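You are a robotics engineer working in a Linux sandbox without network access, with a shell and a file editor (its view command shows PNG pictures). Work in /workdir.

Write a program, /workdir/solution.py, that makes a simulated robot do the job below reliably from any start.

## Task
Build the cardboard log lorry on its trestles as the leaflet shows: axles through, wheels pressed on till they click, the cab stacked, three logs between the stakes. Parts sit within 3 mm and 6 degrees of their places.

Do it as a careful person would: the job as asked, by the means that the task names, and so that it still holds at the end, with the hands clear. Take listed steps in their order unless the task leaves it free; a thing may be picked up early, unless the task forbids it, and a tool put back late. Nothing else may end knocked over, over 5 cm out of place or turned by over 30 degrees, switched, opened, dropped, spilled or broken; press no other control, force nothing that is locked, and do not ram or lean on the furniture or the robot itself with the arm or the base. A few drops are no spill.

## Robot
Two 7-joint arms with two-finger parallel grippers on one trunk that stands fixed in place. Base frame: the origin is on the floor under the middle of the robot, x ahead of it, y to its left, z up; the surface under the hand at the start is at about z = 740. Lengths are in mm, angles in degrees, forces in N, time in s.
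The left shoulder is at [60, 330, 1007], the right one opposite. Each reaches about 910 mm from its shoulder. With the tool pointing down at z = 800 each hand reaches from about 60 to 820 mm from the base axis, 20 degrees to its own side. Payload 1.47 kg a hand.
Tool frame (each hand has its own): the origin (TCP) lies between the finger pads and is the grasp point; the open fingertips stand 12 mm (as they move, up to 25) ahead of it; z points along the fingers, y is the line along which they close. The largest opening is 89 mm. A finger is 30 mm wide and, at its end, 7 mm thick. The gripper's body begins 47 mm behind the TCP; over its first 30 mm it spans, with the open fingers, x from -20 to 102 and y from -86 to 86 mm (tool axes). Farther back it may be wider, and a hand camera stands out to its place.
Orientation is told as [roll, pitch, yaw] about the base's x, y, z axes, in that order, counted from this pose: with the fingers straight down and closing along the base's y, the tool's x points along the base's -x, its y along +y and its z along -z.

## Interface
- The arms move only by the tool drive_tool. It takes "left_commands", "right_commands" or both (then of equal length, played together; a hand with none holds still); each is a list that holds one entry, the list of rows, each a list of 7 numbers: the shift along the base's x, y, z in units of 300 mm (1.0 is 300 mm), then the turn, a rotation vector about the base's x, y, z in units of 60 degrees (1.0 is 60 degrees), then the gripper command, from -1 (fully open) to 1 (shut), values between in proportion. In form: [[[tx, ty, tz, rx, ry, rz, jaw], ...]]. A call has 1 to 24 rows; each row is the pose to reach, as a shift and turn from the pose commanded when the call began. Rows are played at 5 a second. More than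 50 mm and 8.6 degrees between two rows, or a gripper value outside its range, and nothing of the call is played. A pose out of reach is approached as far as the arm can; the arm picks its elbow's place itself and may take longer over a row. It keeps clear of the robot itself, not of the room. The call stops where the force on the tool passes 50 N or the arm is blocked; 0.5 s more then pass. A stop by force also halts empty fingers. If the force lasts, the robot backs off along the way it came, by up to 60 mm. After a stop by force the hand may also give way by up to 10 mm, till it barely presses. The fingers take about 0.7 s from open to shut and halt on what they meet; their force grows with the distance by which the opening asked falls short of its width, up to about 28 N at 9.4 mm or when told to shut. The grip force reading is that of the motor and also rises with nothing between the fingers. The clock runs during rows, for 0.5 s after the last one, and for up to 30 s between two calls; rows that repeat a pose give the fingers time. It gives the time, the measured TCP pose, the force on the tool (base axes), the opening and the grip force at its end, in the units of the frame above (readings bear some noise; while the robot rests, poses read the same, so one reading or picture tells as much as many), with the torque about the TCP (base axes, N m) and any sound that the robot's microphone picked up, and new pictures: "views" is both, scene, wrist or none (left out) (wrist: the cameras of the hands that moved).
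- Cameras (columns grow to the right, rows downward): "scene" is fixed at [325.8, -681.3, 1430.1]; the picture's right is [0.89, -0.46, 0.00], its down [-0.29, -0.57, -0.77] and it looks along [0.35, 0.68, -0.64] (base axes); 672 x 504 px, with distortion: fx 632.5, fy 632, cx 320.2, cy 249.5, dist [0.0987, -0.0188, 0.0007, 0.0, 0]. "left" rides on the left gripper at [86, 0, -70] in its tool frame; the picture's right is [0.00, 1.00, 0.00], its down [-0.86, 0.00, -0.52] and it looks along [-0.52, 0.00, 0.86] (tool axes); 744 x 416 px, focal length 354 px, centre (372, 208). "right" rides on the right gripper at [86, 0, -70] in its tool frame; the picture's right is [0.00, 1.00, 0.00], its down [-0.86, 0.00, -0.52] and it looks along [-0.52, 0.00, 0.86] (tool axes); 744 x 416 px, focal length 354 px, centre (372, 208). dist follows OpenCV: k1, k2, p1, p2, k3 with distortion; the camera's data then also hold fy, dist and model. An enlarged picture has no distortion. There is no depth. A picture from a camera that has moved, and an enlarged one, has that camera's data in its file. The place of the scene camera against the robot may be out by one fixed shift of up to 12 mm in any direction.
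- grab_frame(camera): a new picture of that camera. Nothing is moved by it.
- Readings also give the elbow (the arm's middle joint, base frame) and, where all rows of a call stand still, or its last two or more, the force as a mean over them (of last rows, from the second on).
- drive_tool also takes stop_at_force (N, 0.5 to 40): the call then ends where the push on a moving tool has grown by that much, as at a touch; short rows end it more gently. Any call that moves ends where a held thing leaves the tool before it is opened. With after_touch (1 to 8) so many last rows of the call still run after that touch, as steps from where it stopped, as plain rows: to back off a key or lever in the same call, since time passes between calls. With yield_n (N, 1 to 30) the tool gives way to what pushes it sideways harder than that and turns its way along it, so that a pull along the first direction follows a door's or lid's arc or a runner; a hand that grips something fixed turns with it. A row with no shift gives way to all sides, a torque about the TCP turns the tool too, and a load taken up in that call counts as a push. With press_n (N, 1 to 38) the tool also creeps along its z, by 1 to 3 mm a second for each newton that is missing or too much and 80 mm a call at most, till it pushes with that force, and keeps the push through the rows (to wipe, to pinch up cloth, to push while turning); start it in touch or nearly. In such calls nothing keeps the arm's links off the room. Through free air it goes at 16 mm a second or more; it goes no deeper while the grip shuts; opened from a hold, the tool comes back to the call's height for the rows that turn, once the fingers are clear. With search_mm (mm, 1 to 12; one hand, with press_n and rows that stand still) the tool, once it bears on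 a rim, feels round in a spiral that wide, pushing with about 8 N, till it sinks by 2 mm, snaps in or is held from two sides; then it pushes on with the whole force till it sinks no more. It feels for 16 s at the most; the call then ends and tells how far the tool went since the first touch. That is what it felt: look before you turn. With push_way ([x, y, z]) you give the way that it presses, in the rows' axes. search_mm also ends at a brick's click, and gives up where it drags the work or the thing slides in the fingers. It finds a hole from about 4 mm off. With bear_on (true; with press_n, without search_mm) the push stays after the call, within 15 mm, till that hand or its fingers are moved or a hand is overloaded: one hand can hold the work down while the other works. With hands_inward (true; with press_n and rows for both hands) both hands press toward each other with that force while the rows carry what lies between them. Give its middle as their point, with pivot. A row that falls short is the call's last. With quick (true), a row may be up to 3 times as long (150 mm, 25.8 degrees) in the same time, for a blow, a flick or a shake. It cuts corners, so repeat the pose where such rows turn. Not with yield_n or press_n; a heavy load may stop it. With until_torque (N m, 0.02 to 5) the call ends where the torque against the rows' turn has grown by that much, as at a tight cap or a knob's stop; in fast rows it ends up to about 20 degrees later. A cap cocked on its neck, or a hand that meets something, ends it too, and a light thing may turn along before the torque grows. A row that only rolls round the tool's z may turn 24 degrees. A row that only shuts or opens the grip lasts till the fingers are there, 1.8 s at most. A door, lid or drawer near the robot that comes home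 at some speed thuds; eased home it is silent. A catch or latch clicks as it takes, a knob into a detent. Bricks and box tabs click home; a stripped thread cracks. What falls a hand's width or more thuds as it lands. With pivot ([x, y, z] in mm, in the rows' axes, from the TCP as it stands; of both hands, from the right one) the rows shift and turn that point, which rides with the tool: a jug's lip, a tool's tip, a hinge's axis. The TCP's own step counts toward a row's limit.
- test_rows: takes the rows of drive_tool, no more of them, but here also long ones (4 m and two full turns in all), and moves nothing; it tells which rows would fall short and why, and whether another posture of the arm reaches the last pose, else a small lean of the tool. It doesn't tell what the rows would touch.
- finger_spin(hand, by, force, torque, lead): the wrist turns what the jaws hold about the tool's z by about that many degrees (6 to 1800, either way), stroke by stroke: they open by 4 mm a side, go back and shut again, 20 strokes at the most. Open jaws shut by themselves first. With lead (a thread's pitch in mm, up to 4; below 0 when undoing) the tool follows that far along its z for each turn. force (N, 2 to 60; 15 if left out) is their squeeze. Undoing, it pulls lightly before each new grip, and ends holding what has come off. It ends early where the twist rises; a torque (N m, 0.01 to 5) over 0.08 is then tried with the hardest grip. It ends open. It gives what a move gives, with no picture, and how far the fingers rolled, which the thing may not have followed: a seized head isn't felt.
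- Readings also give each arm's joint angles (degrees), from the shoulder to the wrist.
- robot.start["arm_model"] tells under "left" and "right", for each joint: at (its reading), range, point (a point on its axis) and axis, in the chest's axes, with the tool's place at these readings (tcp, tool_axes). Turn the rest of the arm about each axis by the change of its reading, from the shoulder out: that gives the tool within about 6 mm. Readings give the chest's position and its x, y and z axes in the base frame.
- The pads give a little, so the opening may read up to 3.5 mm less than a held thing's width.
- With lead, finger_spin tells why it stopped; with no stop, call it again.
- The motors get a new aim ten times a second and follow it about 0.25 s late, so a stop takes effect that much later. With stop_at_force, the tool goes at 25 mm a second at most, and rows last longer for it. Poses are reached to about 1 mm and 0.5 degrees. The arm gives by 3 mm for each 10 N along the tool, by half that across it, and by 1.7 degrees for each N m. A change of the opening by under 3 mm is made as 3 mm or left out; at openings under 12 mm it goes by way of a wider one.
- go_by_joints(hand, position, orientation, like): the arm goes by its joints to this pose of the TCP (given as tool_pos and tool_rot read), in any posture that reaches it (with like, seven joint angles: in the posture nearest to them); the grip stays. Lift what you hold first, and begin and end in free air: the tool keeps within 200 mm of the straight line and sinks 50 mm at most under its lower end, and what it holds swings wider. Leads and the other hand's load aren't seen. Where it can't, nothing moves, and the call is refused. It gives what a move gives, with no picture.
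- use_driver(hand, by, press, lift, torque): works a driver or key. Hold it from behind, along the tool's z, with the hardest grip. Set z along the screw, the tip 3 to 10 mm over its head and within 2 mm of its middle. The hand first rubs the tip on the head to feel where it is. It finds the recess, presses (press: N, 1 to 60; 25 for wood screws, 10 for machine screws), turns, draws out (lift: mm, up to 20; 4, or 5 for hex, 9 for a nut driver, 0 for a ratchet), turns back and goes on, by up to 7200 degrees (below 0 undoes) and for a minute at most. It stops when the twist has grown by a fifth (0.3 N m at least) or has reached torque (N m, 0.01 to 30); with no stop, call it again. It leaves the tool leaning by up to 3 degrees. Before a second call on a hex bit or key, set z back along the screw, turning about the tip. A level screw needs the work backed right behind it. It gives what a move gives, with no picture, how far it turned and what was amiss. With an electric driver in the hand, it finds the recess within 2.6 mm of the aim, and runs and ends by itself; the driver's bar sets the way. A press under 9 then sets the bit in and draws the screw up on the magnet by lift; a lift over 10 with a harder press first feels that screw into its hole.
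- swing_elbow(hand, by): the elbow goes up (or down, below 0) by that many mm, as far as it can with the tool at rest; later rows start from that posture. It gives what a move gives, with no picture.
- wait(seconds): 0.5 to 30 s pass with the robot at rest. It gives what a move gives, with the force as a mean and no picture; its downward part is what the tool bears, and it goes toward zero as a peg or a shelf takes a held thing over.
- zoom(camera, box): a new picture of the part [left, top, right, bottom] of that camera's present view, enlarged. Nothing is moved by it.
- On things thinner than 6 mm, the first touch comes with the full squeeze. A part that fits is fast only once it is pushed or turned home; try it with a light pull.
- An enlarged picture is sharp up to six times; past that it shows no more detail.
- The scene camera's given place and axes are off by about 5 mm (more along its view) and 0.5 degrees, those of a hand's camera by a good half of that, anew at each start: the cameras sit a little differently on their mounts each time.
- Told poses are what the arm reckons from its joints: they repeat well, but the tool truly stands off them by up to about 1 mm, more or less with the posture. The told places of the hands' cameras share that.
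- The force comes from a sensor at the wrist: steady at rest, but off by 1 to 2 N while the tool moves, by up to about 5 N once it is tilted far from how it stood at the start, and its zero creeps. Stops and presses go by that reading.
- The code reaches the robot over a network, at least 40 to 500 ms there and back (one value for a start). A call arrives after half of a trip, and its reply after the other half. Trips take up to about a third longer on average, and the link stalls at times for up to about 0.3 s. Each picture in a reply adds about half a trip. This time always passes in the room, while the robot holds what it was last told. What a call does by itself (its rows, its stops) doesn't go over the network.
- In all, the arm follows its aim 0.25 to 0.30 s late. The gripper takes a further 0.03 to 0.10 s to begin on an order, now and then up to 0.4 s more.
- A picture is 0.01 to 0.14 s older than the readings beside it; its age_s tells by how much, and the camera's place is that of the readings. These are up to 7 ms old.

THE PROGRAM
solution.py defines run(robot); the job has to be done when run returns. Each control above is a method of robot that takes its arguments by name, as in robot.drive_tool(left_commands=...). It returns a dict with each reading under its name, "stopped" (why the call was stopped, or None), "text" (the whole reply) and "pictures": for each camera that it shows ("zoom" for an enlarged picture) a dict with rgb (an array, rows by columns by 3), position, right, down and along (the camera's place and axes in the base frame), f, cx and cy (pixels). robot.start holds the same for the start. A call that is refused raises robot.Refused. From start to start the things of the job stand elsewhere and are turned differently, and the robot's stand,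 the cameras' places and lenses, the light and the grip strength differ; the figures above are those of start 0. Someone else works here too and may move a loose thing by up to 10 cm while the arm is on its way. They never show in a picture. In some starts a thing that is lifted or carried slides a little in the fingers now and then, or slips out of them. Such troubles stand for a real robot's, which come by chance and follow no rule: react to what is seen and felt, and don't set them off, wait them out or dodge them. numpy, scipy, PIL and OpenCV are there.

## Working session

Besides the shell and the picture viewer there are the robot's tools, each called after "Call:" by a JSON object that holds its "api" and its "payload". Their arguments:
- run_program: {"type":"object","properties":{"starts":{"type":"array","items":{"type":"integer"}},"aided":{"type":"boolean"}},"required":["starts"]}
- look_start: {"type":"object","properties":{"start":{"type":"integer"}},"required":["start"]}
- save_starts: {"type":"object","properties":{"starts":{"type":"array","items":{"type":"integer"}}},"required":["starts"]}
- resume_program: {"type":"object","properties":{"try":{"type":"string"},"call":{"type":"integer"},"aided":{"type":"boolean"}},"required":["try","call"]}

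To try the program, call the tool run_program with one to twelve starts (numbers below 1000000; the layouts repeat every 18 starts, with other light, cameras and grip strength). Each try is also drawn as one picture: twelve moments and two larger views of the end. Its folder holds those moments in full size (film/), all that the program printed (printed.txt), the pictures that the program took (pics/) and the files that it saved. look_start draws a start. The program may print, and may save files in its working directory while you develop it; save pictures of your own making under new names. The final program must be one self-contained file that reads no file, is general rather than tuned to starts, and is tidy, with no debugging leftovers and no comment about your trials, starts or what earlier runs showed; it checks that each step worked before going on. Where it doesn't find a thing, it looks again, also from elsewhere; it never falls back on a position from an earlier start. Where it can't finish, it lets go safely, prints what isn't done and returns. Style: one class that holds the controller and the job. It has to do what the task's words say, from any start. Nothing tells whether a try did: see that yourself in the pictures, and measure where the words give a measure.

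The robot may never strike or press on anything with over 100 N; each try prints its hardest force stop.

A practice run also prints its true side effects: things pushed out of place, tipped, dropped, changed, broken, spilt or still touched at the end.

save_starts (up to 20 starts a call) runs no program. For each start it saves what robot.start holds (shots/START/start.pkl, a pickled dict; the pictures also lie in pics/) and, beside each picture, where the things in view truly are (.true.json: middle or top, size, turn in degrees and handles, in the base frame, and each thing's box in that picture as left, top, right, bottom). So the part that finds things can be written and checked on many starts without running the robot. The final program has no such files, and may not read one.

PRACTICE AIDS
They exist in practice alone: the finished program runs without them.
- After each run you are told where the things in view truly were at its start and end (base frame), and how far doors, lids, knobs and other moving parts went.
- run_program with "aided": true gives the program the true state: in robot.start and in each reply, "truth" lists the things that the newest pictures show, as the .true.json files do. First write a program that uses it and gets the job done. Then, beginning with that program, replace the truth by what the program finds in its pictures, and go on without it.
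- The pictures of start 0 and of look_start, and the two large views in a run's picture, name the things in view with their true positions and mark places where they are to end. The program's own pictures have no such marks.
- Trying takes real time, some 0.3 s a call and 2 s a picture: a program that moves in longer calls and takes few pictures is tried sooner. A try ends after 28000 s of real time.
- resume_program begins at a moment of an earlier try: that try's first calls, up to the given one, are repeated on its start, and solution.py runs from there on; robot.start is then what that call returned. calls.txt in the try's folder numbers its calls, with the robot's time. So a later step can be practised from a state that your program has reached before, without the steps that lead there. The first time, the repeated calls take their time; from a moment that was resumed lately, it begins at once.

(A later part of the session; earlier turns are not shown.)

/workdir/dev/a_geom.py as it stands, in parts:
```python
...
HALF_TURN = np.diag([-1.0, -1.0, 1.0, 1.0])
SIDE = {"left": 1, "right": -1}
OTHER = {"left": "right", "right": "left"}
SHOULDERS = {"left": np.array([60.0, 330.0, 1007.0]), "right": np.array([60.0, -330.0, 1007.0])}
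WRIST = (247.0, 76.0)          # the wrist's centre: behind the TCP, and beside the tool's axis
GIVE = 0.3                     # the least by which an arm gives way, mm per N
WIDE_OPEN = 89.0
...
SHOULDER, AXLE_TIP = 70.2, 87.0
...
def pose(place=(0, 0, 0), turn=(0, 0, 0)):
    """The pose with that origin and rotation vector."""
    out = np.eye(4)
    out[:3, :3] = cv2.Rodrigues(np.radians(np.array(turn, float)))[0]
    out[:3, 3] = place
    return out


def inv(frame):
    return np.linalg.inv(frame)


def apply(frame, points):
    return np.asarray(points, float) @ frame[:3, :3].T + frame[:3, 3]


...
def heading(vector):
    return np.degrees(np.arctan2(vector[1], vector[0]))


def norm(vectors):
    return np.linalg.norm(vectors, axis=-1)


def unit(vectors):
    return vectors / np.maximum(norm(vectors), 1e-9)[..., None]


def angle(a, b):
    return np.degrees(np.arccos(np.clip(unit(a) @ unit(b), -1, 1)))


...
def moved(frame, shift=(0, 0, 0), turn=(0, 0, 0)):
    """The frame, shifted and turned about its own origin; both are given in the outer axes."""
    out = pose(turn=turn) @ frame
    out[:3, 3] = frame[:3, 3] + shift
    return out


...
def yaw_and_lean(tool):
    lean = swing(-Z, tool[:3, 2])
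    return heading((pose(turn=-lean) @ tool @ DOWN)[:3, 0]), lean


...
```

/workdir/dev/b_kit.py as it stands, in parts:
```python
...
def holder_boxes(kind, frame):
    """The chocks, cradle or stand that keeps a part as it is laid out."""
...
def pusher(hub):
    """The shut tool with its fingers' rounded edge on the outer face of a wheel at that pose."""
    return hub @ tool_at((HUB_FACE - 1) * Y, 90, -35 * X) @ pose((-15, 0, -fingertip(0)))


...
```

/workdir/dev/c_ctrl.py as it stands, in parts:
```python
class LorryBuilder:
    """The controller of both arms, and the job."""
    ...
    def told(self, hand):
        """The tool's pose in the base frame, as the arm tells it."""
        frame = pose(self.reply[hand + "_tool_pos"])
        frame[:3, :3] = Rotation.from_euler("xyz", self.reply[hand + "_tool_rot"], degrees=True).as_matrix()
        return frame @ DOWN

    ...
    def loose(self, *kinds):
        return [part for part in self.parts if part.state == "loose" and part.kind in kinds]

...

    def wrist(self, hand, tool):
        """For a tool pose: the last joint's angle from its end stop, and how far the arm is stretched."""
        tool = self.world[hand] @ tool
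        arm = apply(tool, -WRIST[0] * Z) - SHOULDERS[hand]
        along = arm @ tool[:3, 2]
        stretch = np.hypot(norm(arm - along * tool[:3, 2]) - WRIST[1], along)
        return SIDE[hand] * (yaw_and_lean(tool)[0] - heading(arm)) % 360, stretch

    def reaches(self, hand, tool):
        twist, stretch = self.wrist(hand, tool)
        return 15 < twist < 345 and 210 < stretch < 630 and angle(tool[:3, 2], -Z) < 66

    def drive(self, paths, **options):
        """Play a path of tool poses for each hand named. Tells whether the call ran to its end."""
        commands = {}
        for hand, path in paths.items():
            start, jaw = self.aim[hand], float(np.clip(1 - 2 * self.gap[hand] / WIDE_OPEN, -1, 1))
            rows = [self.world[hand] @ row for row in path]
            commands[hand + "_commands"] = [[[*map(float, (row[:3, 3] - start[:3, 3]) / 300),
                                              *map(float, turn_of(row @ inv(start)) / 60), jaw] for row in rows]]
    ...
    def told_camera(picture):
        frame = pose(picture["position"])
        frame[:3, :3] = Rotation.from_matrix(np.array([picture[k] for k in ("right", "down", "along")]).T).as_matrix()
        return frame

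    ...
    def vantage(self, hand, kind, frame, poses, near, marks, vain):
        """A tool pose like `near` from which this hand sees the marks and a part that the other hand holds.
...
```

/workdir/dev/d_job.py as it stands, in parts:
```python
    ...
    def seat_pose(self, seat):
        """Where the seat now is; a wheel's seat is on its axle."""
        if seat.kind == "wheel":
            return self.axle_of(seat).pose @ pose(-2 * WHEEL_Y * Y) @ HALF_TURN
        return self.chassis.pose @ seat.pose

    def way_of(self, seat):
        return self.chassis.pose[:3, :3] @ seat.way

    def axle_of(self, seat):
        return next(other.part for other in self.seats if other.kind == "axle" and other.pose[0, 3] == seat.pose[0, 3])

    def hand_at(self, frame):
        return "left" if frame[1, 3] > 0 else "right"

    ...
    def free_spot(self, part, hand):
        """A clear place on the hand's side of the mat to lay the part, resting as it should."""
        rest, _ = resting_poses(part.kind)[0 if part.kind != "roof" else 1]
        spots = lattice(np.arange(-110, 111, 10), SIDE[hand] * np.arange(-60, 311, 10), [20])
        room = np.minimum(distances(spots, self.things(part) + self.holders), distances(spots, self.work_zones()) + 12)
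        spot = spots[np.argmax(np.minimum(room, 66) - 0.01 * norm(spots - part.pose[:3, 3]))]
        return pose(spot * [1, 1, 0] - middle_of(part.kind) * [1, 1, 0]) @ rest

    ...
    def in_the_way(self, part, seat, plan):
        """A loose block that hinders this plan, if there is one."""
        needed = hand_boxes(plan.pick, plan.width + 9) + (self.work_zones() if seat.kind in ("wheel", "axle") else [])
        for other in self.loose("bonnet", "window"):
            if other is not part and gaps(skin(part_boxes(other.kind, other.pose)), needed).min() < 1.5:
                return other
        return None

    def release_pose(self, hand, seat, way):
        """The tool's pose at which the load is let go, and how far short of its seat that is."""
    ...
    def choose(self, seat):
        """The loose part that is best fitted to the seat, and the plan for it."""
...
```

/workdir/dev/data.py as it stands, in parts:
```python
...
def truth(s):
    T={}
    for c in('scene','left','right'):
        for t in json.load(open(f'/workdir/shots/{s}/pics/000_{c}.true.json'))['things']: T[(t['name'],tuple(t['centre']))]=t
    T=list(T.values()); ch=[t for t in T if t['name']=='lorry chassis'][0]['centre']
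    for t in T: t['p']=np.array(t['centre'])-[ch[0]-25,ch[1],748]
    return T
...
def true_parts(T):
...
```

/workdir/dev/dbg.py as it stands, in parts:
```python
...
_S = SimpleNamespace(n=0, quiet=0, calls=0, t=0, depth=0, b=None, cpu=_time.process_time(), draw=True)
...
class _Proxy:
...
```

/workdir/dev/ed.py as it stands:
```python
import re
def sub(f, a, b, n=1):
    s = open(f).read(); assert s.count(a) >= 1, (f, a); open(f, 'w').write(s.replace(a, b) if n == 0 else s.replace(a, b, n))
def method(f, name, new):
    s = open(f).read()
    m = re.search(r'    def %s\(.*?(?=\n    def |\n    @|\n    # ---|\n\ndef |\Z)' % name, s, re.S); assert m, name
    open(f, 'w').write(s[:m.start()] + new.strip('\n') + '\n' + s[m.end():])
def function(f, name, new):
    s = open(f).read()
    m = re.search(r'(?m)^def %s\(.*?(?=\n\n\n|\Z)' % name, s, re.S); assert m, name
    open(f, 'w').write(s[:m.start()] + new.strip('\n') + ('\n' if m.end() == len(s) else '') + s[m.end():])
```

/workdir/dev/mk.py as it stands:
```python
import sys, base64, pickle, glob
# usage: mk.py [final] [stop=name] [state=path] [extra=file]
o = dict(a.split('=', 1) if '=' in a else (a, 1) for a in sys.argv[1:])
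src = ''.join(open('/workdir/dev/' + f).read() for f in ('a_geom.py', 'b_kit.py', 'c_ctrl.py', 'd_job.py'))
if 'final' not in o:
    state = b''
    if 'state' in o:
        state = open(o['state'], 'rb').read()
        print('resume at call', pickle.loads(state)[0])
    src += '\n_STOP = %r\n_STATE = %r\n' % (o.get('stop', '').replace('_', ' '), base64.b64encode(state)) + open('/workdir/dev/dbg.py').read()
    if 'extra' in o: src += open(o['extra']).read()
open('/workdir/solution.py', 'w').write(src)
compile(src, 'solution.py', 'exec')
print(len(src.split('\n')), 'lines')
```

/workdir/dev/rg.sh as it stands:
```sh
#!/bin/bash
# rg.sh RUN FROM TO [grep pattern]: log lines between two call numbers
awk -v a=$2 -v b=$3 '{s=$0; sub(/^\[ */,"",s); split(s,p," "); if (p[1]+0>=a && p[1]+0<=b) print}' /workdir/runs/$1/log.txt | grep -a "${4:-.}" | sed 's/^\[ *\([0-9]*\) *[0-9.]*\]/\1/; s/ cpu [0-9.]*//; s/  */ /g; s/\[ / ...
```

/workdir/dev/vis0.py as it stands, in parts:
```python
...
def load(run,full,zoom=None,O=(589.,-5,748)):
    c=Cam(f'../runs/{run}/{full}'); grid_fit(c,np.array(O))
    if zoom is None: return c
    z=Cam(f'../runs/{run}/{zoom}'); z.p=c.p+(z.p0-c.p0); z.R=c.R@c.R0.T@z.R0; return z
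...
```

```bash
cd /workdir/dev && W=190 ./rg.sh 019_start27 255 275; echo; W=190 ./rg.sh 019_start27 406 417;  echo; W=190 ./rg.sh 019_start26 260 274
```

```text
256 fit#35 chassis at [24.87 0.21 -0.09] d [0.04 -0.04 -0.09] r [-0.24 -0.02 0.] q 0.96 n 369
258 fit#36 roof at [-27.24 0.64 86.77] d [-0.07 -0.03 -0.51] r [0.19 0.22 -0.21] q 1.00 n 236
258 offset roof [-0.07 -0.03 -0.51] 0.52 mm 0.4 deg
258 = check True
258 ==== INSTALL stake 1
258 pick stake[-52. -125. 25.1] plan(right 0.0 w6 room 11.8 pick y-100 l0 put y-90 l0)
259 >R4 [-53.2 -123.74 103.63] y-100 l0 err [-1.06 1.13 0.66] F [-0. -0.3 0.9] w 29.7 g 0.1 j7 -29 el 1228 
260 locate right True [1.43 -0.98 0.29] [-0.02 -0.05 -0.09]
261 fit#37 stake at [-52.7 -125.39 25.1] d [-0.67 -0.4 0.] r [0.01 0.11 -0.01] q 0.79 n 46
262 >R1 [-51.56 -125.84 84.24] y-100 l0 err [1.18 -0.56 -0.74] F [-0.2 0. 0.6] w 14.7 g 0.1 j7 -28 el 1221 
263 >R5 [-52.07 -125.94 60.94] y-100 l0 err [1.8 -1.21 -0.77] F [-0. -0.3 0.6] w 14.7 g 0.0 j7 -28 el 1214 4.0 
264 >R1 [-51.87 -126.04 61.04] y-100 l0 err [2. -1.31 -0.67] F [1.09 -0.71 0.5] w 6.0 g 27.0 j7 -28 el 1214 
265 >R4 [-52.26 -125.53 79.54] y-100 l0 err [1.61 -0.8 -0.17] F [-0.01 -0.7 0.4] w 6.0 g 26.7 j7 -28 el 1220 
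265 = pick True
265 insert right stake 1
265 park left
266 >L22 [-89.69 309.66 200.14] y80 l0 err [0.31 -0.34 0.14] F [0.1 -0.2 -0.3] w 88.8 g 0.0 j7 -50 el 1118 
267 >R10 [29.66 18.18 177.07] y-90 l0 err [0.07 -5.79 59.63] F [0.29 -0.7 0.4] w 6.0 g 26.5 j7 -32 el 1112 
268 >R4 [28.98 20.28 177.27] y-90 l0 err [-0.62 -3.68 59.83] F [0.2 -0.6 0.4] w 6.0 g 26.2 j7 -31 el 1104 
269 >R4 [28.98 20.28 177.27] y-90 l0 err [-0.62 -3.68 59.83] F [0.19 -0.7 0.5] w 6.0 g 26.8 j7 -31 el 1104 
269 = insert False
269 put_back right
269 lay_down right [-52. -125. 25.1]
270 >R8 [-52.36 -125.62 110.24] y-100 l0 err [-0.89 -0.09 -0.7] F [0.2 -0.4 0.4] w 6.0 g 27.0 j7 -14 el 1090 
271 >R7 [-51.76 -125.44 76.24] y-100 l0 err [-0.3 0.09 -0.7] F [0.3 -0.5 0.4] w 6.0 g 26.6 j7 -14 el 1079 4.0 
272 >R4 [-51.56 -125.64 61.34] y-100 l0 err [-0.4 -0.02 -0.6] F [0.2 -0.6 0.5] w 6.0 g 26.9 j7 -14 el 1074 4.0 
272 let_go right loose
273 >R1 [-51.56 -125.64 61.24] y-100 l0 err [-0.4 -0.02 -0.7] F [0.2 -0.6 0.7] w 14.0 g 0.2 j7 -14 el 1074 
274 >R5 [-51.86 -125.63 106.34] y-100 l0 err [-0.69 0. -0.6] F [0.2 -0.5 0.3] w 14.0 g 0.1 j7 -14 el 1091 
274 = lay_down True
274 search stake [28.98 20.28 177.27]
274 look_round left [28.98 20.28]
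274 park right
275 >R6 [-90.67 -310.3 199.61] y-80 l0 err [-0.67 -0.3 -0.39] F [0.2 -0.6 0.1] w 14.0 g 0.2 j7 -50 el 1095 

406 fit#54 stake at [28.69 -21.91 57.56] d [-0.01 1.27 -0.04] r [-0.28 -0.04 -0.] q 0.89 n 48
406 offset stake [-0.01 -0.04 -1.27] 1.27 mm 0.3 deg
406 = check True
406 ==== INSTALL stake 4
406 pick stake[-96. -169. 25.1] plan(right 0.1 w6 room 23.3 pick y90 l0 put y100 l0)
407 >R7 [-95.98 -168.45 103.74] y90 l0 err [-0.24 0.62 0.72] F [0.1 -0.9 0.7] w 29.9 g 0.1 j7 156 el 1107 
409 fit#55 stake at [-96.27 -168.68 25.19] d [-0.26 0.28 0.04] r [-0.04 -0.16 -0.01] q 0.84 n 49
410 >R1 [-95.48 -169.69 85.02] y90 l0 err [0.4 -0.3 0.68] F [0.39 -1. 0.6] w 14.7 g 0.0 j7 156 el 1102 
411 >R5 [-96.59 -167.88 60.43] y90 l0 err [0.02 0.59 0.04] F [0.29 -1.1 0.7] w 14.7 g 0.1 j7 157 el 1091 4.0 
412 >R1 [-96.3 -169.08 60.73] y90 l0 err [0.31 -0.61 0.34] F [0.39 -1. 0.7] w 5.5 g 26.9 j7 157 el 1091 
413 >R4 [-96.68 -168.78 79.13] y90 l0 err [-0.07 -0.31 0.74] F [0.09 -1. 0.6] w 5.5 g 27.4 j7 157 el 1100 
413 = pick True
413 insert right stake 4
414 >R10 [86.85 -29.76 137.4] y99 l1 err [-9.22 -7.2 20.44] F [0.09 -1. 0.5] w 5.5 g 26.9 j7 130 el 1081 
415 >R3 [88.14 -30.67 137.29] y99 l1 err [-7.92 -8.11 20.34] F [0.09 -0.8 0.5] w 5.5 g 27.2 j7 130 el 1080 
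416 >R3 [88.14 -30.67 137.49] y99 l1 err [-7.92 -8.11 20.54] F [0.19 -1. 0.7] w 5.5 g 27.1 j7 130 el 1080 
416 = insert False
416 put_back right
416 lay_down right [-96. -169. 25.1]
417 >R6 [-96.53 -167.68 110.43] y90 l0 err [-0.29 0.51 0.04] F [0.09 -0.9 0.7] w 5.5 g 27.1 j7 157 el 1089 

261 fit#37 chassis at [24.86 0.03 0.03] d [-0.02 0.04 0.03] r [-0.08 -0.05 0.02] q 0.88 n 305
263 fit#38 roof at [-27.04 0.94 86.66] d [0.17 0.02 -0.73] r [0.1 -0.17 -0.47] q 0.91 n 214
263 offset roof [0.17 0.02 -0.73] 0.75 mm 0.5 deg
263 = check True
263 ==== INSTALL stake 1
263 pick stake[-52. -124.9 25.2] plan(right 0.1 w6 room 12.8 pick y-100 l0 put y-90 l0)
264 >R4 [-53.39 -124.3 102.76] y-100 l0 err [-1.53 0.79 -0.33] F [-0.6 0.41 0.7] w 29.5 g 0.0 j7 -22 el 1238 
265 locate right True [1.77 -0.91 0.08] [0.12 0.13 -0.03]
266 fit#39 stake at [-51.83 -125.25 25.19] d [0.2 -0.32 -0.03] r [-0.07 -0.13 -0.01] q 0.79 n 46
267 >R1 [-50.81 -126.15 85.4] y-100 l1 err [0.94 -0.79 0.34] F [-0.1 -0.2 0.5] w 14.8 g 0.1 j7 -21 el 1232 
268 >R5 [-51.9 -125.73 60.8] y-100 l1 err [0.86 -1.17 0.08] F [0.1 -0.2 0.4] w 14.8 g 0.1 j7 -19 el 1222 4.0 
269 >R1 [-51.7 -125.74 61.2] y-100 l0 err [1.06 -1.17 0.48] F [0.5 -0.1 0.6] w 6.1 g 26.8 j7 -19 el 1223 
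270 >R4 [-51.43 -125.85 79.3] y-100 l0 err [1.33 -1.28 0.58] F [-0. -0.3 0.4] w 6.1 g 27.4 j7 -20 el 1232 
270 = pick True
270 insert right stake 1
271 >R10 [23.23 8.77 177.89] y-91 l1 err [-5.88 -14.77 60.47] F [0.2 -0.4 0.6] w 6.1 g 27.1 j7 -23 el 1125 
272 >R4 [23.14 10.37 178.09] y-91 l1 err [-5.97 -13.17 60.67] F [0.1 -0.1 0.4] w 6.1 g 27.2 j7 -22 el 1114 
273 >R4 [23.83 9.16 177.99] y-91 l1 err [-5.28 -14.37 60.57] F [-0.1 -0.2 0.5] w 6.1 g 27.2 j7 -22 el 1108 
273 = insert False
273 put_back right
273 lay_down right [-52. -124.9 25.2]
274 >R7 [-52.3 -124.36 110.51] y-100 l1 err [-0.28 1.1 -0.32] F [-0.2 -0.2 0.4] w 6.1 g 26.8 j7 -5 el 1093 
```

```bash
cd /workdir/dev && cat > x20.py <<'EOF'

def run(robot):
    b = _S.b = LorryBuilder(_Proxy(robot))
    _S.calls, state = _pickle.loads(_b64.b64decode(_STATE))
    b.__dict__.update(state)
    b.reply = b.robot.wait(seconds=0.5)
    b.aim = {h: b.told(h) for h in SIDE}
    r = b.reply
    for k in ('right_tool_pos','right_tool_rot','right_joint angles','right_elbow','left_joint angles','left_elbow','left_tool_pos'): print(k, r[k])
    print({k: v for k, v in robot.start.get('arm_model', {}).items()}.keys())
    t = robot.test_rows(right_commands=[[[0,0,-0.1,0,0,0,1],[0,0,-0.2,0,0,0,1]]])
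    print(t['text'])
    t = robot.test_rows(right_commands=[[[0,0.1,0,0,0,0,1],[0,0.2,0,0,0,0,1]]])
    print(t['text'])
    r = robot.swing_elbow(hand='right', by=100)
    print(r['text'][:1200])
    t = robot.test_rows(right_commands=[[[0,0,-0.1,0,0,0,1],[0,0,-0.2,0,0,0,1]]])
    print(t['text'])
EOF
python mk.py state=../runs/019_start27/state_stake_1.pkl extra=x20.py; sed -n 265,272p ../runs/019_start27/calls.txt | cut -c1-200; python - <<'EOF'
import pickle,glob
f=sorted(glob.glob('/workdir/shots/*/start.pkl'))[0]
d=pickle.load(open(f,'rb'))
m=d['arm_model']
for h in m:
    print(h, m[h] if not isinstance(m[h],dict) else {k:v for k,v in m[h].items()})
EOF
```

```text
resume at call 258
1715 lines
265 402.5 s drive_tool
266 408.0 s drive_tool
267 411.2 s drive_tool
268 413.1 s drive_tool
269 414.2 s drive_tool
270 416.6 s drive_tool
271 418.7 s drive_tool
272 420.2 s drive_tool
left {'at': [60.78, -25.69, -22.15, 115.33, -9.42, 88.72, -139.14], 'range': [[-175.0, 175.0], [-116.0, 118.0], [-175.0, 175.0], [-3.0, 181.0], [-175.0, 175.0], [-95.0, 178.0], [-175.0, 175.0]], 'point': [[60.0, 330.0, 0.0], [60.0, 330.0, 0.0], [-2.0, 440.8, 264.0], [36.7, 412.3, 285.1], [305.3, 196.8, 353.8], [305.3, 196.8, 353.8], [362.8, 147.1, 256.8]], 'axis': [[0.0, 0.0, -1.0], [0.8728, 0.4881, 0.0], [0.2116, -0.3783, -0.9012], [0.6425, 0.7487, -0.1635], [-0.7562, 0.6539, 0.0227], [0.6541, 0.7564, 0.0001], [0.0001, -0.0003, 1.0]], 'slides': [False, False, False, False, False, False, False], 'tcp': [362.8, 147.1, 107.0], 'tool_axes': [[-1.0, -0.0001, 0.0001], [-0.0001, 1.0, 0.0003], [-0.0001, 0.0003, -1.0]]}
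right {'at': [92.02, -41.21, -52.46, 110.76, -31.71, 96.22, -136.29], 'range': [[-175.0, 175.0], [-116.0, 118.0], [-175.0, 175.0], [-3.0, 181.0], [-175.0, 175.0], [-95.0, 178.0], [-175.0, 175.0]], 'point': [[60.0, -330.0, 0.0], [60.0, -330.0, 0.0], [66.8, -522.9, 220.4], [107.6, -497.4, 241.5], [376.4, -296.2, 344.3], [376.4, -296.2, 344.3], [431.3, -243.6, 247.3]], 'axis': [[0.0, 0.0, 1.0], [-0.9994, -0.0352, 0.0], [0.0232, -0.6584, 0.7523], [-0.6299, 0.5747, 0.5224], [0.7177, 0.6879, 0.1087], [-0.692, 0.7219, -0.0001], [0.0003, 0.0001, -1.0]], 'slides': [False, False, False, False, False, False, False], 'tcp': [431.3, -243.5, 97.5], 'tool_axes': [[-1.0, -0.0012, -0.0003], [-0.0012, 1.0, 0.0001], [0.0003, 0.0001, -1.0]]}
```

Call:
{"api": "resume_program", "payload": {"try": "019_start27", "call": 269}}

```text
start 27: the program ran to its end; ended at 417 s after 5 calls; force stops 0; side effects: lorry stake0 is still touched; picture: runs/020_start27/film.png
truly, at the start (base frame, mm): wheel axle middle [609.0, 197.0, 770.0], turned -91.0 degrees; wheel axle middle [684.0, 197.0, 770.0], turned -91.0 degrees; bonnet middle [680.0, -94.0, 759.0], turned 154.0 degrees; window block middle [460.0, -33.0, 758.0], turned 83.0 degrees; cab roof middle [519.0, -275.0, 760.0], turned -90.0 degrees; stake middle [537.0, -130.0, 773.0], turned -90.0 degrees; stake middle [537.0, -174.0, 773.0], turned -90.0 degrees; stake middle [493.0, -130.0, 773.0], turned -90.0 degrees; stake middle [493.0, -174.0, 773.0], turned -90.0 degrees; log middle [517.0, 295.0, 761.0], turned -90.0 degrees; log middle [517.0, 230.0, 761.0], turned -90.0 degrees; log middle [517.0, 165.0, 761.0], turned -90.0 degrees; wheel middle [609.0, -164.0, 770.0], turned 78.0 degrees; wheel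 middle [684.0, -164.0, 770.0], turned 78.0 degrees; lorry chassis middle [614.0, -5.0, 803.0], turned -90.0 degrees; lorry board middle [589.0, -5.0, 763.0], turned -90.0 degrees
truly, at the end (base frame, mm): wheel axle middle [676.0, -4.0, 771.0], turned 180.0 degrees; wheel axle middle [552.0, -5.0, 771.0], turned 180.0 degrees; bonnet middle [550.0, -5.0, 804.0], turned -90.0 degrees; window block middle [562.0, -5.0, 825.0], turned 90.0 degrees; cab roof middle [562.0, -4.0, 839.0], turned -90.0 degrees; stake middle [616.0, 17.0, 889.0], turned -83.0 degrees; stake middle [537.0, -174.0, 773.0], turned -90.0 degrees; stake middle [493.0, -130.0, 773.0], turned -90.0 degrees; stake middle [493.0, -174.0, 773.0], turned -90.0 degrees; log middle [517.0, 295.0, 761.0], turned -90.0 degrees; log middle [517.0, 230.0, 761.0], turned -90.0 degrees; log middle [517.0, 165.0, 761.0], turned -90.0 degrees; wheel middle [552.0, -44.0, 771.0], turned 0.0 degrees; wheel middle [676.0, -43.0, 771.0], turned 180.0 degrees; lorry chassis middle [614.0, -4.0, 803.0], turned -90.0 degrees; lorry board middle [589.0, -5.0, 763.0], turned -90.0 degrees
right_tool_pos [615.8, 17.0, 925.6]
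right_tool_rot [0.1, 0.4, -90.0]
right_joint angles [175.3, -70.2, -92.0, 62.9, -71.3, 96.8, -31.0]
right_elbow [339.9, -301.0, 1104.1]
left_joint angles [106.0, -71.3, -70.1, 119.5, -64.2, 96.9, -49.5]
left_elbow [182.0, 577.9, 1118.1]
left_tool_pos [499.7, 304.7, 947.5]
dict_keys(['left', 'right'])
every row is in reach
right hand would fall short: row 1, 2 (row 1: joint 1 at its end (1 is at the shoulder); short by 29.0 mm and 0.0 degrees; another posture of the arm reaches the last pose)
t: 416.6
left_tool_pos: [499.8, 304.8, 947.5]
left_tool_rot: [-0.3, -0.2, 80.0]
left_contact_force: [0.1, 0.1, -0.2]
left_ft_torque: [-0.02, 0.02, -0.01]
left_grip_width: 88.8
left_grasp_force: 0.0
left_joint angles: [106.0, -71.3, -70.1, 119.5, -64.2, 96.9, -49.5]
left_elbow: [182.0, 577.9, 1118.1]
right_tool_pos: [615.8, 17.0, 925.6]
right_tool_rot: [0.1, 0.4, -90.0]
right_contact_force: [0.2, -0.6, 0.3]
right_ft_torque: [0.08, 0.03, 0.0]
right_grip_width: 6.0
right_grasp_force: 27.3
right_joint angles: [175.3, -70.2, -92.0, 62.9, -71.3, 96.8, -31.0]
right_elbow: [339.9, -301.0, 1104.1]
right hand out of reach, approached as far as the arm can: row 1
chest position: [0.2, 0.0, 1007.1]
chest axes: [[1.0, 0.0, 0.0], [0.0, 1.0, 0.0], [0.0, 0.0, 1.0]]
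every row is in reach
```

```bash
cd /workdir/dev && ls; ls ../shots | tr '\n' ' '; ls ../shots/0 ../shots/0/pics; python - <<'EOF'
import json,glob
for s in range(18):
    fs=glob.glob(f'/workdir/shots/{s}/pics/*scene*.true.json')
    if not fs: print(s,'none'); continue
    d=json.load(open(fs[0]))
    items = d if isinstance(d,list) else d.get('things', d)
    if s==0: print(json.dumps(items)[:700])
EOF
```

```text
a_geom.py
b_ctrl.py
b_kit.py
c_ctrl.py
d_job.py
data.py
dbg.py
e1.py
e10.py
e2.py
e3.py
e4.py
e5.py
e6.py
e7.py
e8.py
e9.py
ed.py
ev.sh
lg.sh
lib0.py
meas.py
mk.py
mont.py
old_a_geom.py
old_b_ctrl.py
old_c_ctrl.py
old_d_job.py
pl.sh
rg.sh
sc.py
t_col.py
t_find.py
t_grid.py
t_jaw.py
t_l.py
t_loc.py
t_mid.py
t_wheel.py
vis0.py
x1.py
x2.py
x20.py
x3.py
x4.py
0 1 10 11 12 13 14 15 16 17 2 3 4 5 6 7 8 9 ../shots/0:
pics
start.pkl

../shots/0/pics:
000_left.json
000_left.png
000_left.true.json
000_right.json
000_right.png
000_right.true.json
000_scene.json
000_scene.png
000_scene.true.json
[{"name": "wheel axle", "centre": [609.0, 197.0, 770.0], "size": [43.0, 43.0, 96.0], "yaw": -94.0, "tilt": 90, "foot_top_z": [748.0, 791.0], "box": [237, 187, 253, 225]}, {"name": "wheel axle", "centre": [684.0, 197.0, 770.0], "size": [43.0, 43.0, 96.0], "yaw": -94.0, "tilt": 90, "foot_top_z": [748.0, 791.0], "box": [259, 175, 292, 214]}, {"name": "bonnet", "centre": [706.0, -105.0, 759.0], "size": [56.0, 68.0, 22.0], "yaw": 8.0, "tilt": 0, "foot_top_z": [748.0, 770.0], "box": [348, 279, 405, 325]}, {"name": "window block", "centre": [656.0, -265.0, 758.0], "size": [52.0, 40.0, 20.0], "yaw": 147.0, "tilt": 0, "foot_top_z": [748.0, 768.0], "box": [385, 375, 428, 413]}, {"name": "cab roof", "c
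```

```bash
cd /workdir/dev && python - <<'EOF'
import json,glob
for s in range(18):
    d=json.load(open(f'/workdir/shots/{s}/pics/000_scene.true.json'))
    print(s, [(i['name'],i['centre'][:2],i['yaw']) for i in d if i['name'] in ('lorry board','bonnet','window block')])
EOF
grep -a "pick log\|pick stake\|pick roof\|pick bonnet\|pick window" ../runs/019_start34/log.txt ../runs/019_start28/log.txt | cut -c1-170 | sed 's/.*start//'; grep -ah "j7" ../runs/019_start34/log.txt | wc -l
```

```text
34/log.txt:[ 200  317.8] pick bonnet[ 145.2 -269.1    0.4] plan(right 8.4 w56 room 1.4 pick y34 l9 put y-179 l0)
34/log.txt:[ 228  360.0] pick window[-141.9 -251.    -0.5] plan(right 0.9 w40 room 9.8 pick y-174 l0 put y-89 l0)
34/log.txt:[ 252  386.1] pick roof[ -70.  -269.9    7.9] plan(right 0.7 w44 room 7.3 pick y-90 l1 put y-89 l0)
34/log.txt:[ 276  410.6] pick stake[ -52.1 -125.    25. ] plan(right 0.1 w6 room 11.9 pick y-100 l0 put y-90 l0)
34/log.txt:[ 300  433.8] pick stake[ -52.  -169.    25.1] plan(right 0.1 w6 room 17.1 pick y-110 l0 put y-90 l0)
34/log.txt:[ 324  459.2] pick stake[ -96.1 -125.    25.2] plan(right 0.1 w6 room 12.1 pick y-100 l0 put y-90 l0)
34/log.txt:[ 350  492.1] pick stake[ -96.1 -169.    25.1] plan(right 0.2 w6 room 23.2 pick y-100 l0 put y-90 l0)
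34/log.txt:[ 409  567.1] pick log[-72.1 170.   12.8] plan(left 3.0 w20 room 9.1 pick y180 l0 put y180 l10)
34/log.txt:[ 437  602.8] pick log[-72. 235.  13.] plan(left 3.3 w20 room 9.2 pick y180 l0 put y180 l10)
34/log.txt:[ 463  630.4] pick log[-72.1 300.   13. ] plan(left 0.3 w20 room 9.3 pick y180 l0 put y180 l0)
28/log.txt:[  18   40.2]   pick bonnet[  82.  -234.9   -0.1] plan(right 0.6 w56 room 12.2 pick y126 l1 put y90 l0)
28/log.txt:[ 179  333.1] pick bonnet[  92.  -261.6    0.3] plan(right 1.4 w56 room 13.5 pick y-90 l0 put y-0 l0)
28/log.txt:[ 204  371.7] pick window[  -6.  -228.    -0.1] plan(right 1.0 w40 room 7.8 pick y-99 l1 put y-90 l0)
28/log.txt:[ 228  405.2] pick roof[ -69.9 -269.8    8.1] plan(right 0.6 w44 room 7.3 pick y-90 l1 put y-90 l0)
28/log.txt:[ 247  442.7] pick roof[ -65.5 -271.     8.2] plan(right 1.1 w44 room 4.2 pick y82 l1 put y90 l0)
28/log.txt:[ 272  482.2] pick stake[ -52.  -125.    25.2] plan(right 0.1 w6 room 19.3 pick y80 l0 put y90 l0)
28/log.txt:[ 296  513.0] pick stake[ -51.9 -169.1   25.3] plan(right 3.3 w6 room 17.1 pick y70 l20 put y80 l20)
28/log.txt:[ 320  544.7] pick stake[ -96.  -124.9   25.1] plan(right 0.1 w6 room 23.3 pick y80 l0 put y80 l0)
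28/log.txt:[ 344  576.4] pick stake[ -96.  -169.    25.2] plan(right 3.3 w6 room 19.2 pick y70 l20 put y80 l20)
28/log.txt:[ 368  608.2] pick log[-72.  170.   12.9] plan(left 1.5 w20 room 9.2 pick y180 l0 put y179 l0)
28/log.txt:[ 397  656.8] pick log[-72.  235.   12.9] plan(left 3.4 w20 room 9.2 pick y180 l0 put y179 l10)
28/log.txt:[ 423  692.0] pick log[-72.1 300.   13. ] plan(left 0.4 w20 room 9.2 pick y180 l0 put y179 l0)
358Traceback (most recent call last):
  File "<stdin>", line 4, in <module>
TypeError: string indices must be integers, not 'str'
```

```bash
cd /workdir/dev && python - <<'EOF'
import json,glob
for s in range(18):
    out={}
    for cam in ('scene','left','right'):
        d=json.load(open(f'/workdir/shots/{s}/pics/000_{cam}.true.json'))
        if isinstance(d,dict): d=[x for v in d.values() if isinstance(v,list) for x in v if isinstance(x,dict)]
        for i in d:
            if isinstance(i,dict) and i.get('name') in ('lorry board','bonnet','window block'): out[i['name']]=(i['centre'][:2],i['yaw'])
    print(s,out)
EOF
cat data.py | head -40
```

```text
0 {'bonnet': ([706.0, -105.0], 8.0), 'window block': ([656.0, -265.0], 147.0)}
1 {'bonnet': ([625.0, -147.0], 154.0), 'window block': ([575.0, -321.0], 89.0), 'lorry board': ([489.0, -55.0], -90.0)}
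2 {'bonnet': ([591.0, -90.0], -68.0), 'window block': ([383.0, -213.0], -94.0), 'lorry board': ([539.0, -5.0], -90.0)}
3 {'bonnet': ([552.0, -144.0], 59.0), 'window block': ([610.0, -270.0], 113.0), 'lorry board': ([489.0, -55.0], -90.0)}
4 {'bonnet': ([738.0, -233.0], 109.0), 'window block': ([589.0, -275.0], -90.0), 'lorry board': ([589.0, -5.0], -90.0)}
5 {'bonnet': ([757.0, -247.0], -132.0), 'window block': ([500.0, -246.0], 41.0), 'lorry board': ([639.0, -5.0], -90.0)}
6 {'bonnet': ([695.0, -232.0], -83.0), 'window block': ([593.0, -236.0], -39.0), 'lorry board': ([539.0, -5.0], -90.0)}
7 {'bonnet': ([596.0, -179.0], 159.0), 'window block': ([639.0, -62.0], -169.0), 'lorry board': ([539.0, 45.0], -90.0)}
8 {'bonnet': ([647.0, -54.0], -71.0), 'window block': ([397.0, -229.0], 82.0), 'lorry board': ([539.0, 45.0], -90.0)}
9 {'bonnet': ([680.0, -94.0], 154.0), 'window block': ([460.0, -33.0], 83.0), 'lorry board': ([589.0, -5.0], -90.0)}
10 {'bonnet': ([664.0, -180.0], -144.0), 'window block': ([583.0, -183.0], -99.0), 'lorry board': ([589.0, 45.0], -90.0)}
11 {'bonnet': ([638.0, -238.0], -52.0), 'window block': ([539.0, -275.0], -90.0), 'lorry board': ([539.0, -5.0], -90.0)}
12 {'bonnet': ([745.0, -212.0], 69.0), 'window block': ([640.0, -169.0], -44.0), 'lorry board': ([639.0, 45.0], -90.0)}
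13 {'bonnet': ([720.0, -243.0], -106.0), 'window block': ([709.0, -103.0], -68.0), 'lorry board': ([589.0, -5.0], -90.0)}
14 {'bonnet': ([776.0, -224.0], 99.0), 'window block': ([535.0, -297.0], -114.0), 'lorry board': ([639.0, 45.0], -90.0)}
15 {'bonnet': ([707.0, -223.0], 142.0), 'window block': ([482.0, -27.0], -14.0), 'lorry board': ([639.0, 45.0], -90.0)}
16 {'bonnet': ([696.0, -367.0], 124.0), 'window block': ([397.0, -356.0], 6.0), 'lorry board': ([539.0, -105.0], -90.0)}
17 {'bonnet': ([650.0, -276.0], -5.0), 'window block': ([452.0, -365.0], -179.0), 'lorry board': ([589.0, -55.0], -90.0)}
import pickle,glob,json
def truth(s):
    T={}
    for c in('scene','left','right'):
        for t in json.load(open(f'/workdir/shots/{s}/pics/000_{c}.true.json'))['things']: T[(t['name'],tuple(t['centre']))]=t
    T=list(T.values()); ch=[t for t in T if t['name']=='lorry chassis'][0]['centre']
    for t in T: t['p']=np.array(t['centre'])-[ch[0]-25,ch[1],748]
    return T
def sets():
    for f in sorted(glob.glob('/workdir/runs/00[78]_start*/views.pkl')):
        s=int(f.split('start')[1].split('/')[0]); V,W=pickle.load(open(f,'rb'))
        for v in V: v.rgb=v.rgb.astype(np.float32); v.range=np.inf
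        yield s,V,truth(s)
def true_parts(T):
    out=[]
    for t in T:
        k={'lorry chassis':'chassis','bonnet':'bonnet','window block':'window','cab roof':'roof','log':'log','wheel axle':'axle','wheel':'wheel','stake':'stake'}.get(t['name'])
        if k=='chassis': P=pose((25,0,0))
        elif k in BLOCKS: P=pose(t['p'],(0,0,t['yaw']+90))@pose(-middle_of(k))
        elif k=='axle': P=pose(t['p']+[0,39.3,-.3])
        elif k=='wheel': P=pose(t['p']-[0,0,.4])
        elif k=='log': P=pose(t['p'],90*Z)
        elif k=='stake': P=pose(t['p'],90*X)
        else: continue
        out.append((k,P))
    return out
def draw(V,parts,name):
    ims=[]
    for v in V:
        im=v.rgb.astype(np.uint8).copy()
        for k,P in parts:
            for u in visible_outline(v,k,P)[1]: cv2.circle(im,(int(round(u[0])),int(round(u[1]))),0,(255,0,255),-1)
        ims.append(im)
    cv2.imwrite(name,np.vstack([np.hstack(ims[k:k+2]) for k in range(0,len(ims),2)])[...,::-1])
```

```bash
cd /workdir/dev && cat > e11.py <<'EOF'
from ed import *
sub('a_geom.py', '''WRIST = (247.0, 76.0)          # the wrist's centre: behind the TCP, and beside the tool's axis
''', '''UPPER_ARM, FOREARM = 297.7, 351.2
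WRIST = (247.0, 76.0)          # the wrist's centre: behind the TCP, and beside the tool's axis
''')
method('c_ctrl.py', 'wrist', '''
    def wrist(self, hand, tool):
        """For a tool pose: the last joint's angle from its end stop, and the line from the shoulder to the wrist."""
        tool = self.world[hand] @ tool
        arm = apply(tool, -WRIST[0] * Z) - SHOULDERS[hand]
        twist = SIDE[hand] * (yaw_and_lean(tool)[0] - heading(arm)) % 360
        return twist, arm - WRIST[1] * unit(arm - (arm @ tool[:3, 2]) * tool[:3, 2])
''')
method('c_ctrl.py', 'reaches', '''
    def reaches(self, hand, tool):
        """Whether the pose is in easy reach. The first joint's stop keeps the upper arm from pointing inward."""
        twist, arm = self.wrist(hand, tool)
        stretch = norm(arm)
        if not (15 < twist < 345 and 210 < stretch < 630 and angle(tool[:3, 2], -Z) < 66):
            return False
        spread = np.arccos((UPPER_ARM ** 2 + stretch ** 2 - FOREARM ** 2) / (2 * UPPER_ARM * stretch)) + np.radians(10)
        outward = np.degrees(np.arcsin(min(np.sin(min(spread, np.pi / 2)) * stretch / norm(arm[:2]), 1)))
        return SIDE[hand] * heading(arm) + outward > 9
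''')
EOF
python e11.py && cat > t_plan.py <<'EOF'
import sys,time
src=''.join(open(f).read() for f in ('a_geom.py','b_kit.py','c_ctrl.py','d_job.py')); exec(src); exec(open('data.py').read())
def one(s):
    st=pickle.load(open(f'/workdir/shots/{s}/start.pkl','rb'))
    b=LorryBuilder(SimpleNamespace(start=st))
    T=truth(s); ch=[t for t in T if t['name']=='lorry chassis'][0]['centre']
    b.world=dict.fromkeys(SIDE,pose((ch[0]-25,ch[1],748)))
    for h in SIDE: b.mount[h]=inv(b.told(h))@b.told_camera(st['pictures'][h])
    for k,P in true_parts(T):
        if k=='chassis': b.chassis=SimpleNamespace(kind=k,pose=P,state='fitted')
        else:
            if k=='wheel': P=P@HALF_TURN
            b.parts.append(SimpleNamespace(kind=k,pose=P,home=P,state='loose',way_out=None)); b.holders+=holder_boxes(k,P)
    out=f'{s} {ch[0]-25:.0f},{ch[1]:.0f}:'
    for seat in b.seats:
        try:
            for _ in range(3):
                part,plan=b.choose(seat)
                h=b.in_the_way(part,seat,plan)
                if not h: break
                h.pose=b.free_spot(h,b.hand_at(h.pose)); out+=' ~'+h.kind[0]
        except RuntimeError as e:
            out+=' !!'+seat.name; part=(b.loose(seat.kind) or [None])[0]; plan=None
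        if plan:
            hand=plan.hand; way=b.way_of(seat)
            b.load[hand]=SimpleNamespace(part=part,grasp=plan.grasp,width=plan.width,force=1,opening=plan.width); part.state='held'
            tool,short=b.release_pose(hand,seat,way)
            post=None
            if tool is not None:
                ready=moved(tool,(seat.mouth+12-short)*way)
                near,peg=b.tool(OTHER[hand]),np.zeros((0,3))
                if seat.kind=='wheel':
                    axle=b.axle_of(seat); near,peg=pusher(axle.pose),apply(axle.pose,[(0,k-AXLE_TIP,4.5) for k in (0,8)])
                post=b.vantage(OTHER[hand],part.kind,ready@inv(plan.grasp),[ready,tool],near,peg,[])
            out+=f' {seat.name[0]}{seat.name[-1]}:{plan.cost:.0f}/l{norm(yaw_and_lean(plan.put)[1]):.0f}/s{short}'+('' if tool is not None else '!NOREL')+('' if post is not None else '!NOPOST')
            if seat.kind in('axle','wheel') and not b.reaches(hand,pusher(b.seat_pose(seat))): out+='!PUSH'
            b.load[hand]=None
        if part: seat.part=part; part.state='fitted'; part.pose=b.seat_pose(seat)
    return out
if __name__=='__main__':
    from multiprocessing import Pool
    with Pool(6) as p:
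        for o in p.map(one,[int(a) for a in sys.argv[1:]] or range(18)): print(o)
EOF
nproc; OMP_NUM_THREADS=1 timeout 550 python t_plan.py
```

```text
2
0 589,-5: ~b fe:4/l45/s10 re:5/l45/s10 fl:6/l45/s6 rl:5/l45/s6 bt:1/l0/s0.5 ww:2/l0/s0.5 rf:1/l0/s0.5 s1:4/l20/s1.5 s2:4/l20/s1.5 s3:0/l0/s1.5 s4:4/l20/s1.5 l1:4/l10/s0.5 l2:5/l10/s9 l3:4/l10/s0.5
1 489,-55: ~b fe:4/l45/s10 re:5/l45/s10 fl:6/l45/s6 rl:5/l45/s6 bt:2/l0/s0.5 ww:1/l0/s0.5 rf:1/l0/s0.5 s1:0/l0/s1.5 s2:0/l0/s1.5 s3:0/l0/s1.5 s4:0/l0/s1.5 l1:4/l10/s0.5 l2:6/l10/s9 l3:4/l10/s0.5
2 539,-5: ~b fe:4/l45/s10 re:5/l45/s10 fl:6/l45/s6 rl:5/l45/s6 bt:1/l0/s0.5 ww:1/l0/s0.5 rf:1/l0/s0.5 s1:0/l0/s1.5 s2:3/l20/s1.5 s3:0/l0/s1.5 s4:0/l0/s1.5 l1:4/l10/s0.5 l2:5/l10/s9 l3:2/l0/s0.5
3 489,-55: ~b ~w fe:4/l45/s10 re:5/l45/s10 fl:6/l45/s6 rl:5/l45/s6 bt:1/l0/s0.5 ww:1/l0/s0.5 rf:1/l0/s0.5 s1:0/l0/s1.5 s2:0/l0/s1.5 s3:0/l0/s1.5 s4:0/l0/s1.5 l1:4/l10/s0.5 l2:6/l10/s9 l3:4/l10/s0.5
4 589,-5: fe:4/l45/s10 re:5/l45/s10 fl:6/l45/s6 rl:5/l45/s6 bt:62/l0/s0.5 ww:1/l0/s0.5 rf:1/l0/s0.5 s1:4/l20/s1.5 s2:4/l20/s1.5 s3:0/l0/s1.5 s4:4/l20/s1.5 l1:4/l10/s0.5 l2:5/l10/s9 l3:4/l10/s0.5
5 639,-5: fe:4/l45/s10 re:5/l45/s10 fl:6/l45/s6 rl:5/l45/s6 bt:1/l0/s0.5 ww:2/l0/s0.5 rf:1/l0/s0.5 s1:4/l20/s1.5 s2:5/l40/s1.5 s3:4/l20/s1.5 s4:4/l20/s1.5 l1:7/l30/s4 l2:6/l20/s9 l3:5/l20/s4
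6 539,-5: fe:4/l45/s10 re:5/l45/s10 fl:6/l45/s6 rl:5/l45/s6 bt:262/l0/s0.5 ww:1/l0/s0.5 rf:1/l0/s0.5 s1:0/l0/s1.5 s2:3/l20/s1.5 s3:0/l0/s1.5 s4:0/l0/s1.5 l1:4/l10/s0.5 l2:5/l10/s9 l3:2/l0/s0.5
7 539,45: ~b ~w fe:4/l45/s10 re:5/l45/s10 fl:6/l45/s6 rl:5/l45/s6 bt:1/l0/s0.5 ww:1/l0/s0.5 rf:1/l0/s0.5 s1:3/l20/s1.5 s2:4/l20/s1.5 s3:0/l0/s1.5 s4:3/l20/s1.5 l1:2/l0/s0.5 l2:5/l10/s9 l3:2/l0/s0.5
8 539,45: ~b fe:4/l45/s10 re:5/l45/s10 fl:6/l45/s6 rl:5/l45/s6 bt:1/l0/s0.5 ww:1/l0/s0.5 rf:1/l0/s0.5 s1:4/l20/s1.5 s2:4/l20/s1.5 s3:0/l0/s1.5 s4:3/l20/s1.5 l1:2/l0/s0.5 l2:5/l10/s9 l3:2/l0/s0.5
9 589,-5: ~b fe:4/l45/s10 re:5/l45/s10 fl:6/l45/s6 rl:4/l45/s6 bt:1/l0/s0.5 ww:2/l0/s0.5 rf:1/l0/s0.5 s1:4/l20/s1.5 s2:4/l20/s1.5 s3:0/l0/s1.5 s4:3/l20/s1.5 l1:4/l10/s0.5 l2:5/l10/s9 l3:4/l10/s0.5
10 589,45: ~b fe:4/l45/s10 re:5/l45/s10 fl:6/l45/s6 rl:5/l45/s6 bt:1/l0/s0.5 ww:3/l0/s0.5 !!roof s1:4/l20/s1.5 s2:5/l40/s1.5 s3:3/l20/s1.5 s4:4/l20/s1.5 l1:2/l0/s0.5 l2:5/l10/s9 l3:2/l0/s0.5
11 539,-5: ~b fe:4/l45/s10 re:5/l45/s10 fl:6/l45/s6 rl:5/l45/s6 bt:1/l0/s0.5 ww:1/l0/s0.5 rf:1/l0/s0.5 s1:0/l0/s1.5 s2:3/l20/s1.5 s3:0/l0/s1.5 s4:0/l0/s1.5 l1:4/l10/s0.5 l2:5/l10/s9 l3:2/l0/s0.5
12 639,45: ~w fe:4/l45/s10 re:5/l45/s10 fl:6/l45/s6 rl:5/l45/s6 !!bonnet !!window !!roof s1:4/l20/s1.5 s2:5/l40/s1.5 s3:4/l20/s1.5 s4:5/l40/s1.5 l1:5/l20/s0.5 l2:5/l10/s9 l3:4/l10/s0.5
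13 589,-5: ~w fe:4/l45/s10 re:5/l45/s10 fl:6/l45/s6 rl:5/l45/s6 bt:1/l0/s0.5 ww:1/l0/s0.5 rf:1/l0/s0.5 s1:4/l20/s1.5 s2:4/l20/s1.5 s3:0/l0/s1.5 s4:4/l20/s1.5 l1:4/l10/s0.5 l2:5/l10/s9 l3:4/l10/s0.5
14 639,45: fe:4/l45/s10 re:5/l45/s10 fl:6/l45/s6 rl:5/l45/s6 !!bonnet !!window !!roof s1:4/l20/s1.5 s2:5/l40/s1.5 s3:4/l20/s1.5 s4:5/l40/s1.5 l1:5/l20/s0.5 l2:5/l10/s9 l3:4/l10/s0.5
15 639,45: fe:4/l45/s10 re:5/l45/s10 fl:8/l45/s6 rl:6/l45/s6 !!bonnet !!window !!roof s1:4/l20/s1.5 s2:5/l40/s1.5 s3:3/l20/s1.5 s4:5/l40/s1.5 l1:5/l20/s0.5 l2:5/l10/s9 l3:4/l10/s0.5
16 539,-105: fe:4/l45/s10 re:5/l45/s10 fl:6/l45/s6 rl:4/l45/s6 bt:5/l0/s0.5 ww:2/l0/s0.5 rf:1/l0/s0.5 s1:0/l0/s1.5 s2:0/l0/s1.5 s3:0/l0/s1.5 s4:0/l0/s1.5 l1:7/l30/s4 l2:7/l20/s9 l3:7/l30/s4
17 589,-55: ~b fe:4/l45/s10 re:5/l45/s10 fl:6/l45/s6 rl:5/l45/s6 bt:1/l0/s0.5 ww:2/l0/s0.5 rf:1/l0/s0.5 s1:0/l0/s1.5 s2:4/l20/s1.5 s3:0/l0/s1.5 s4:0/l0/s1.5 l1:5/l20/s2 l2:6/l20/s9 l3:5/l20/s4
```

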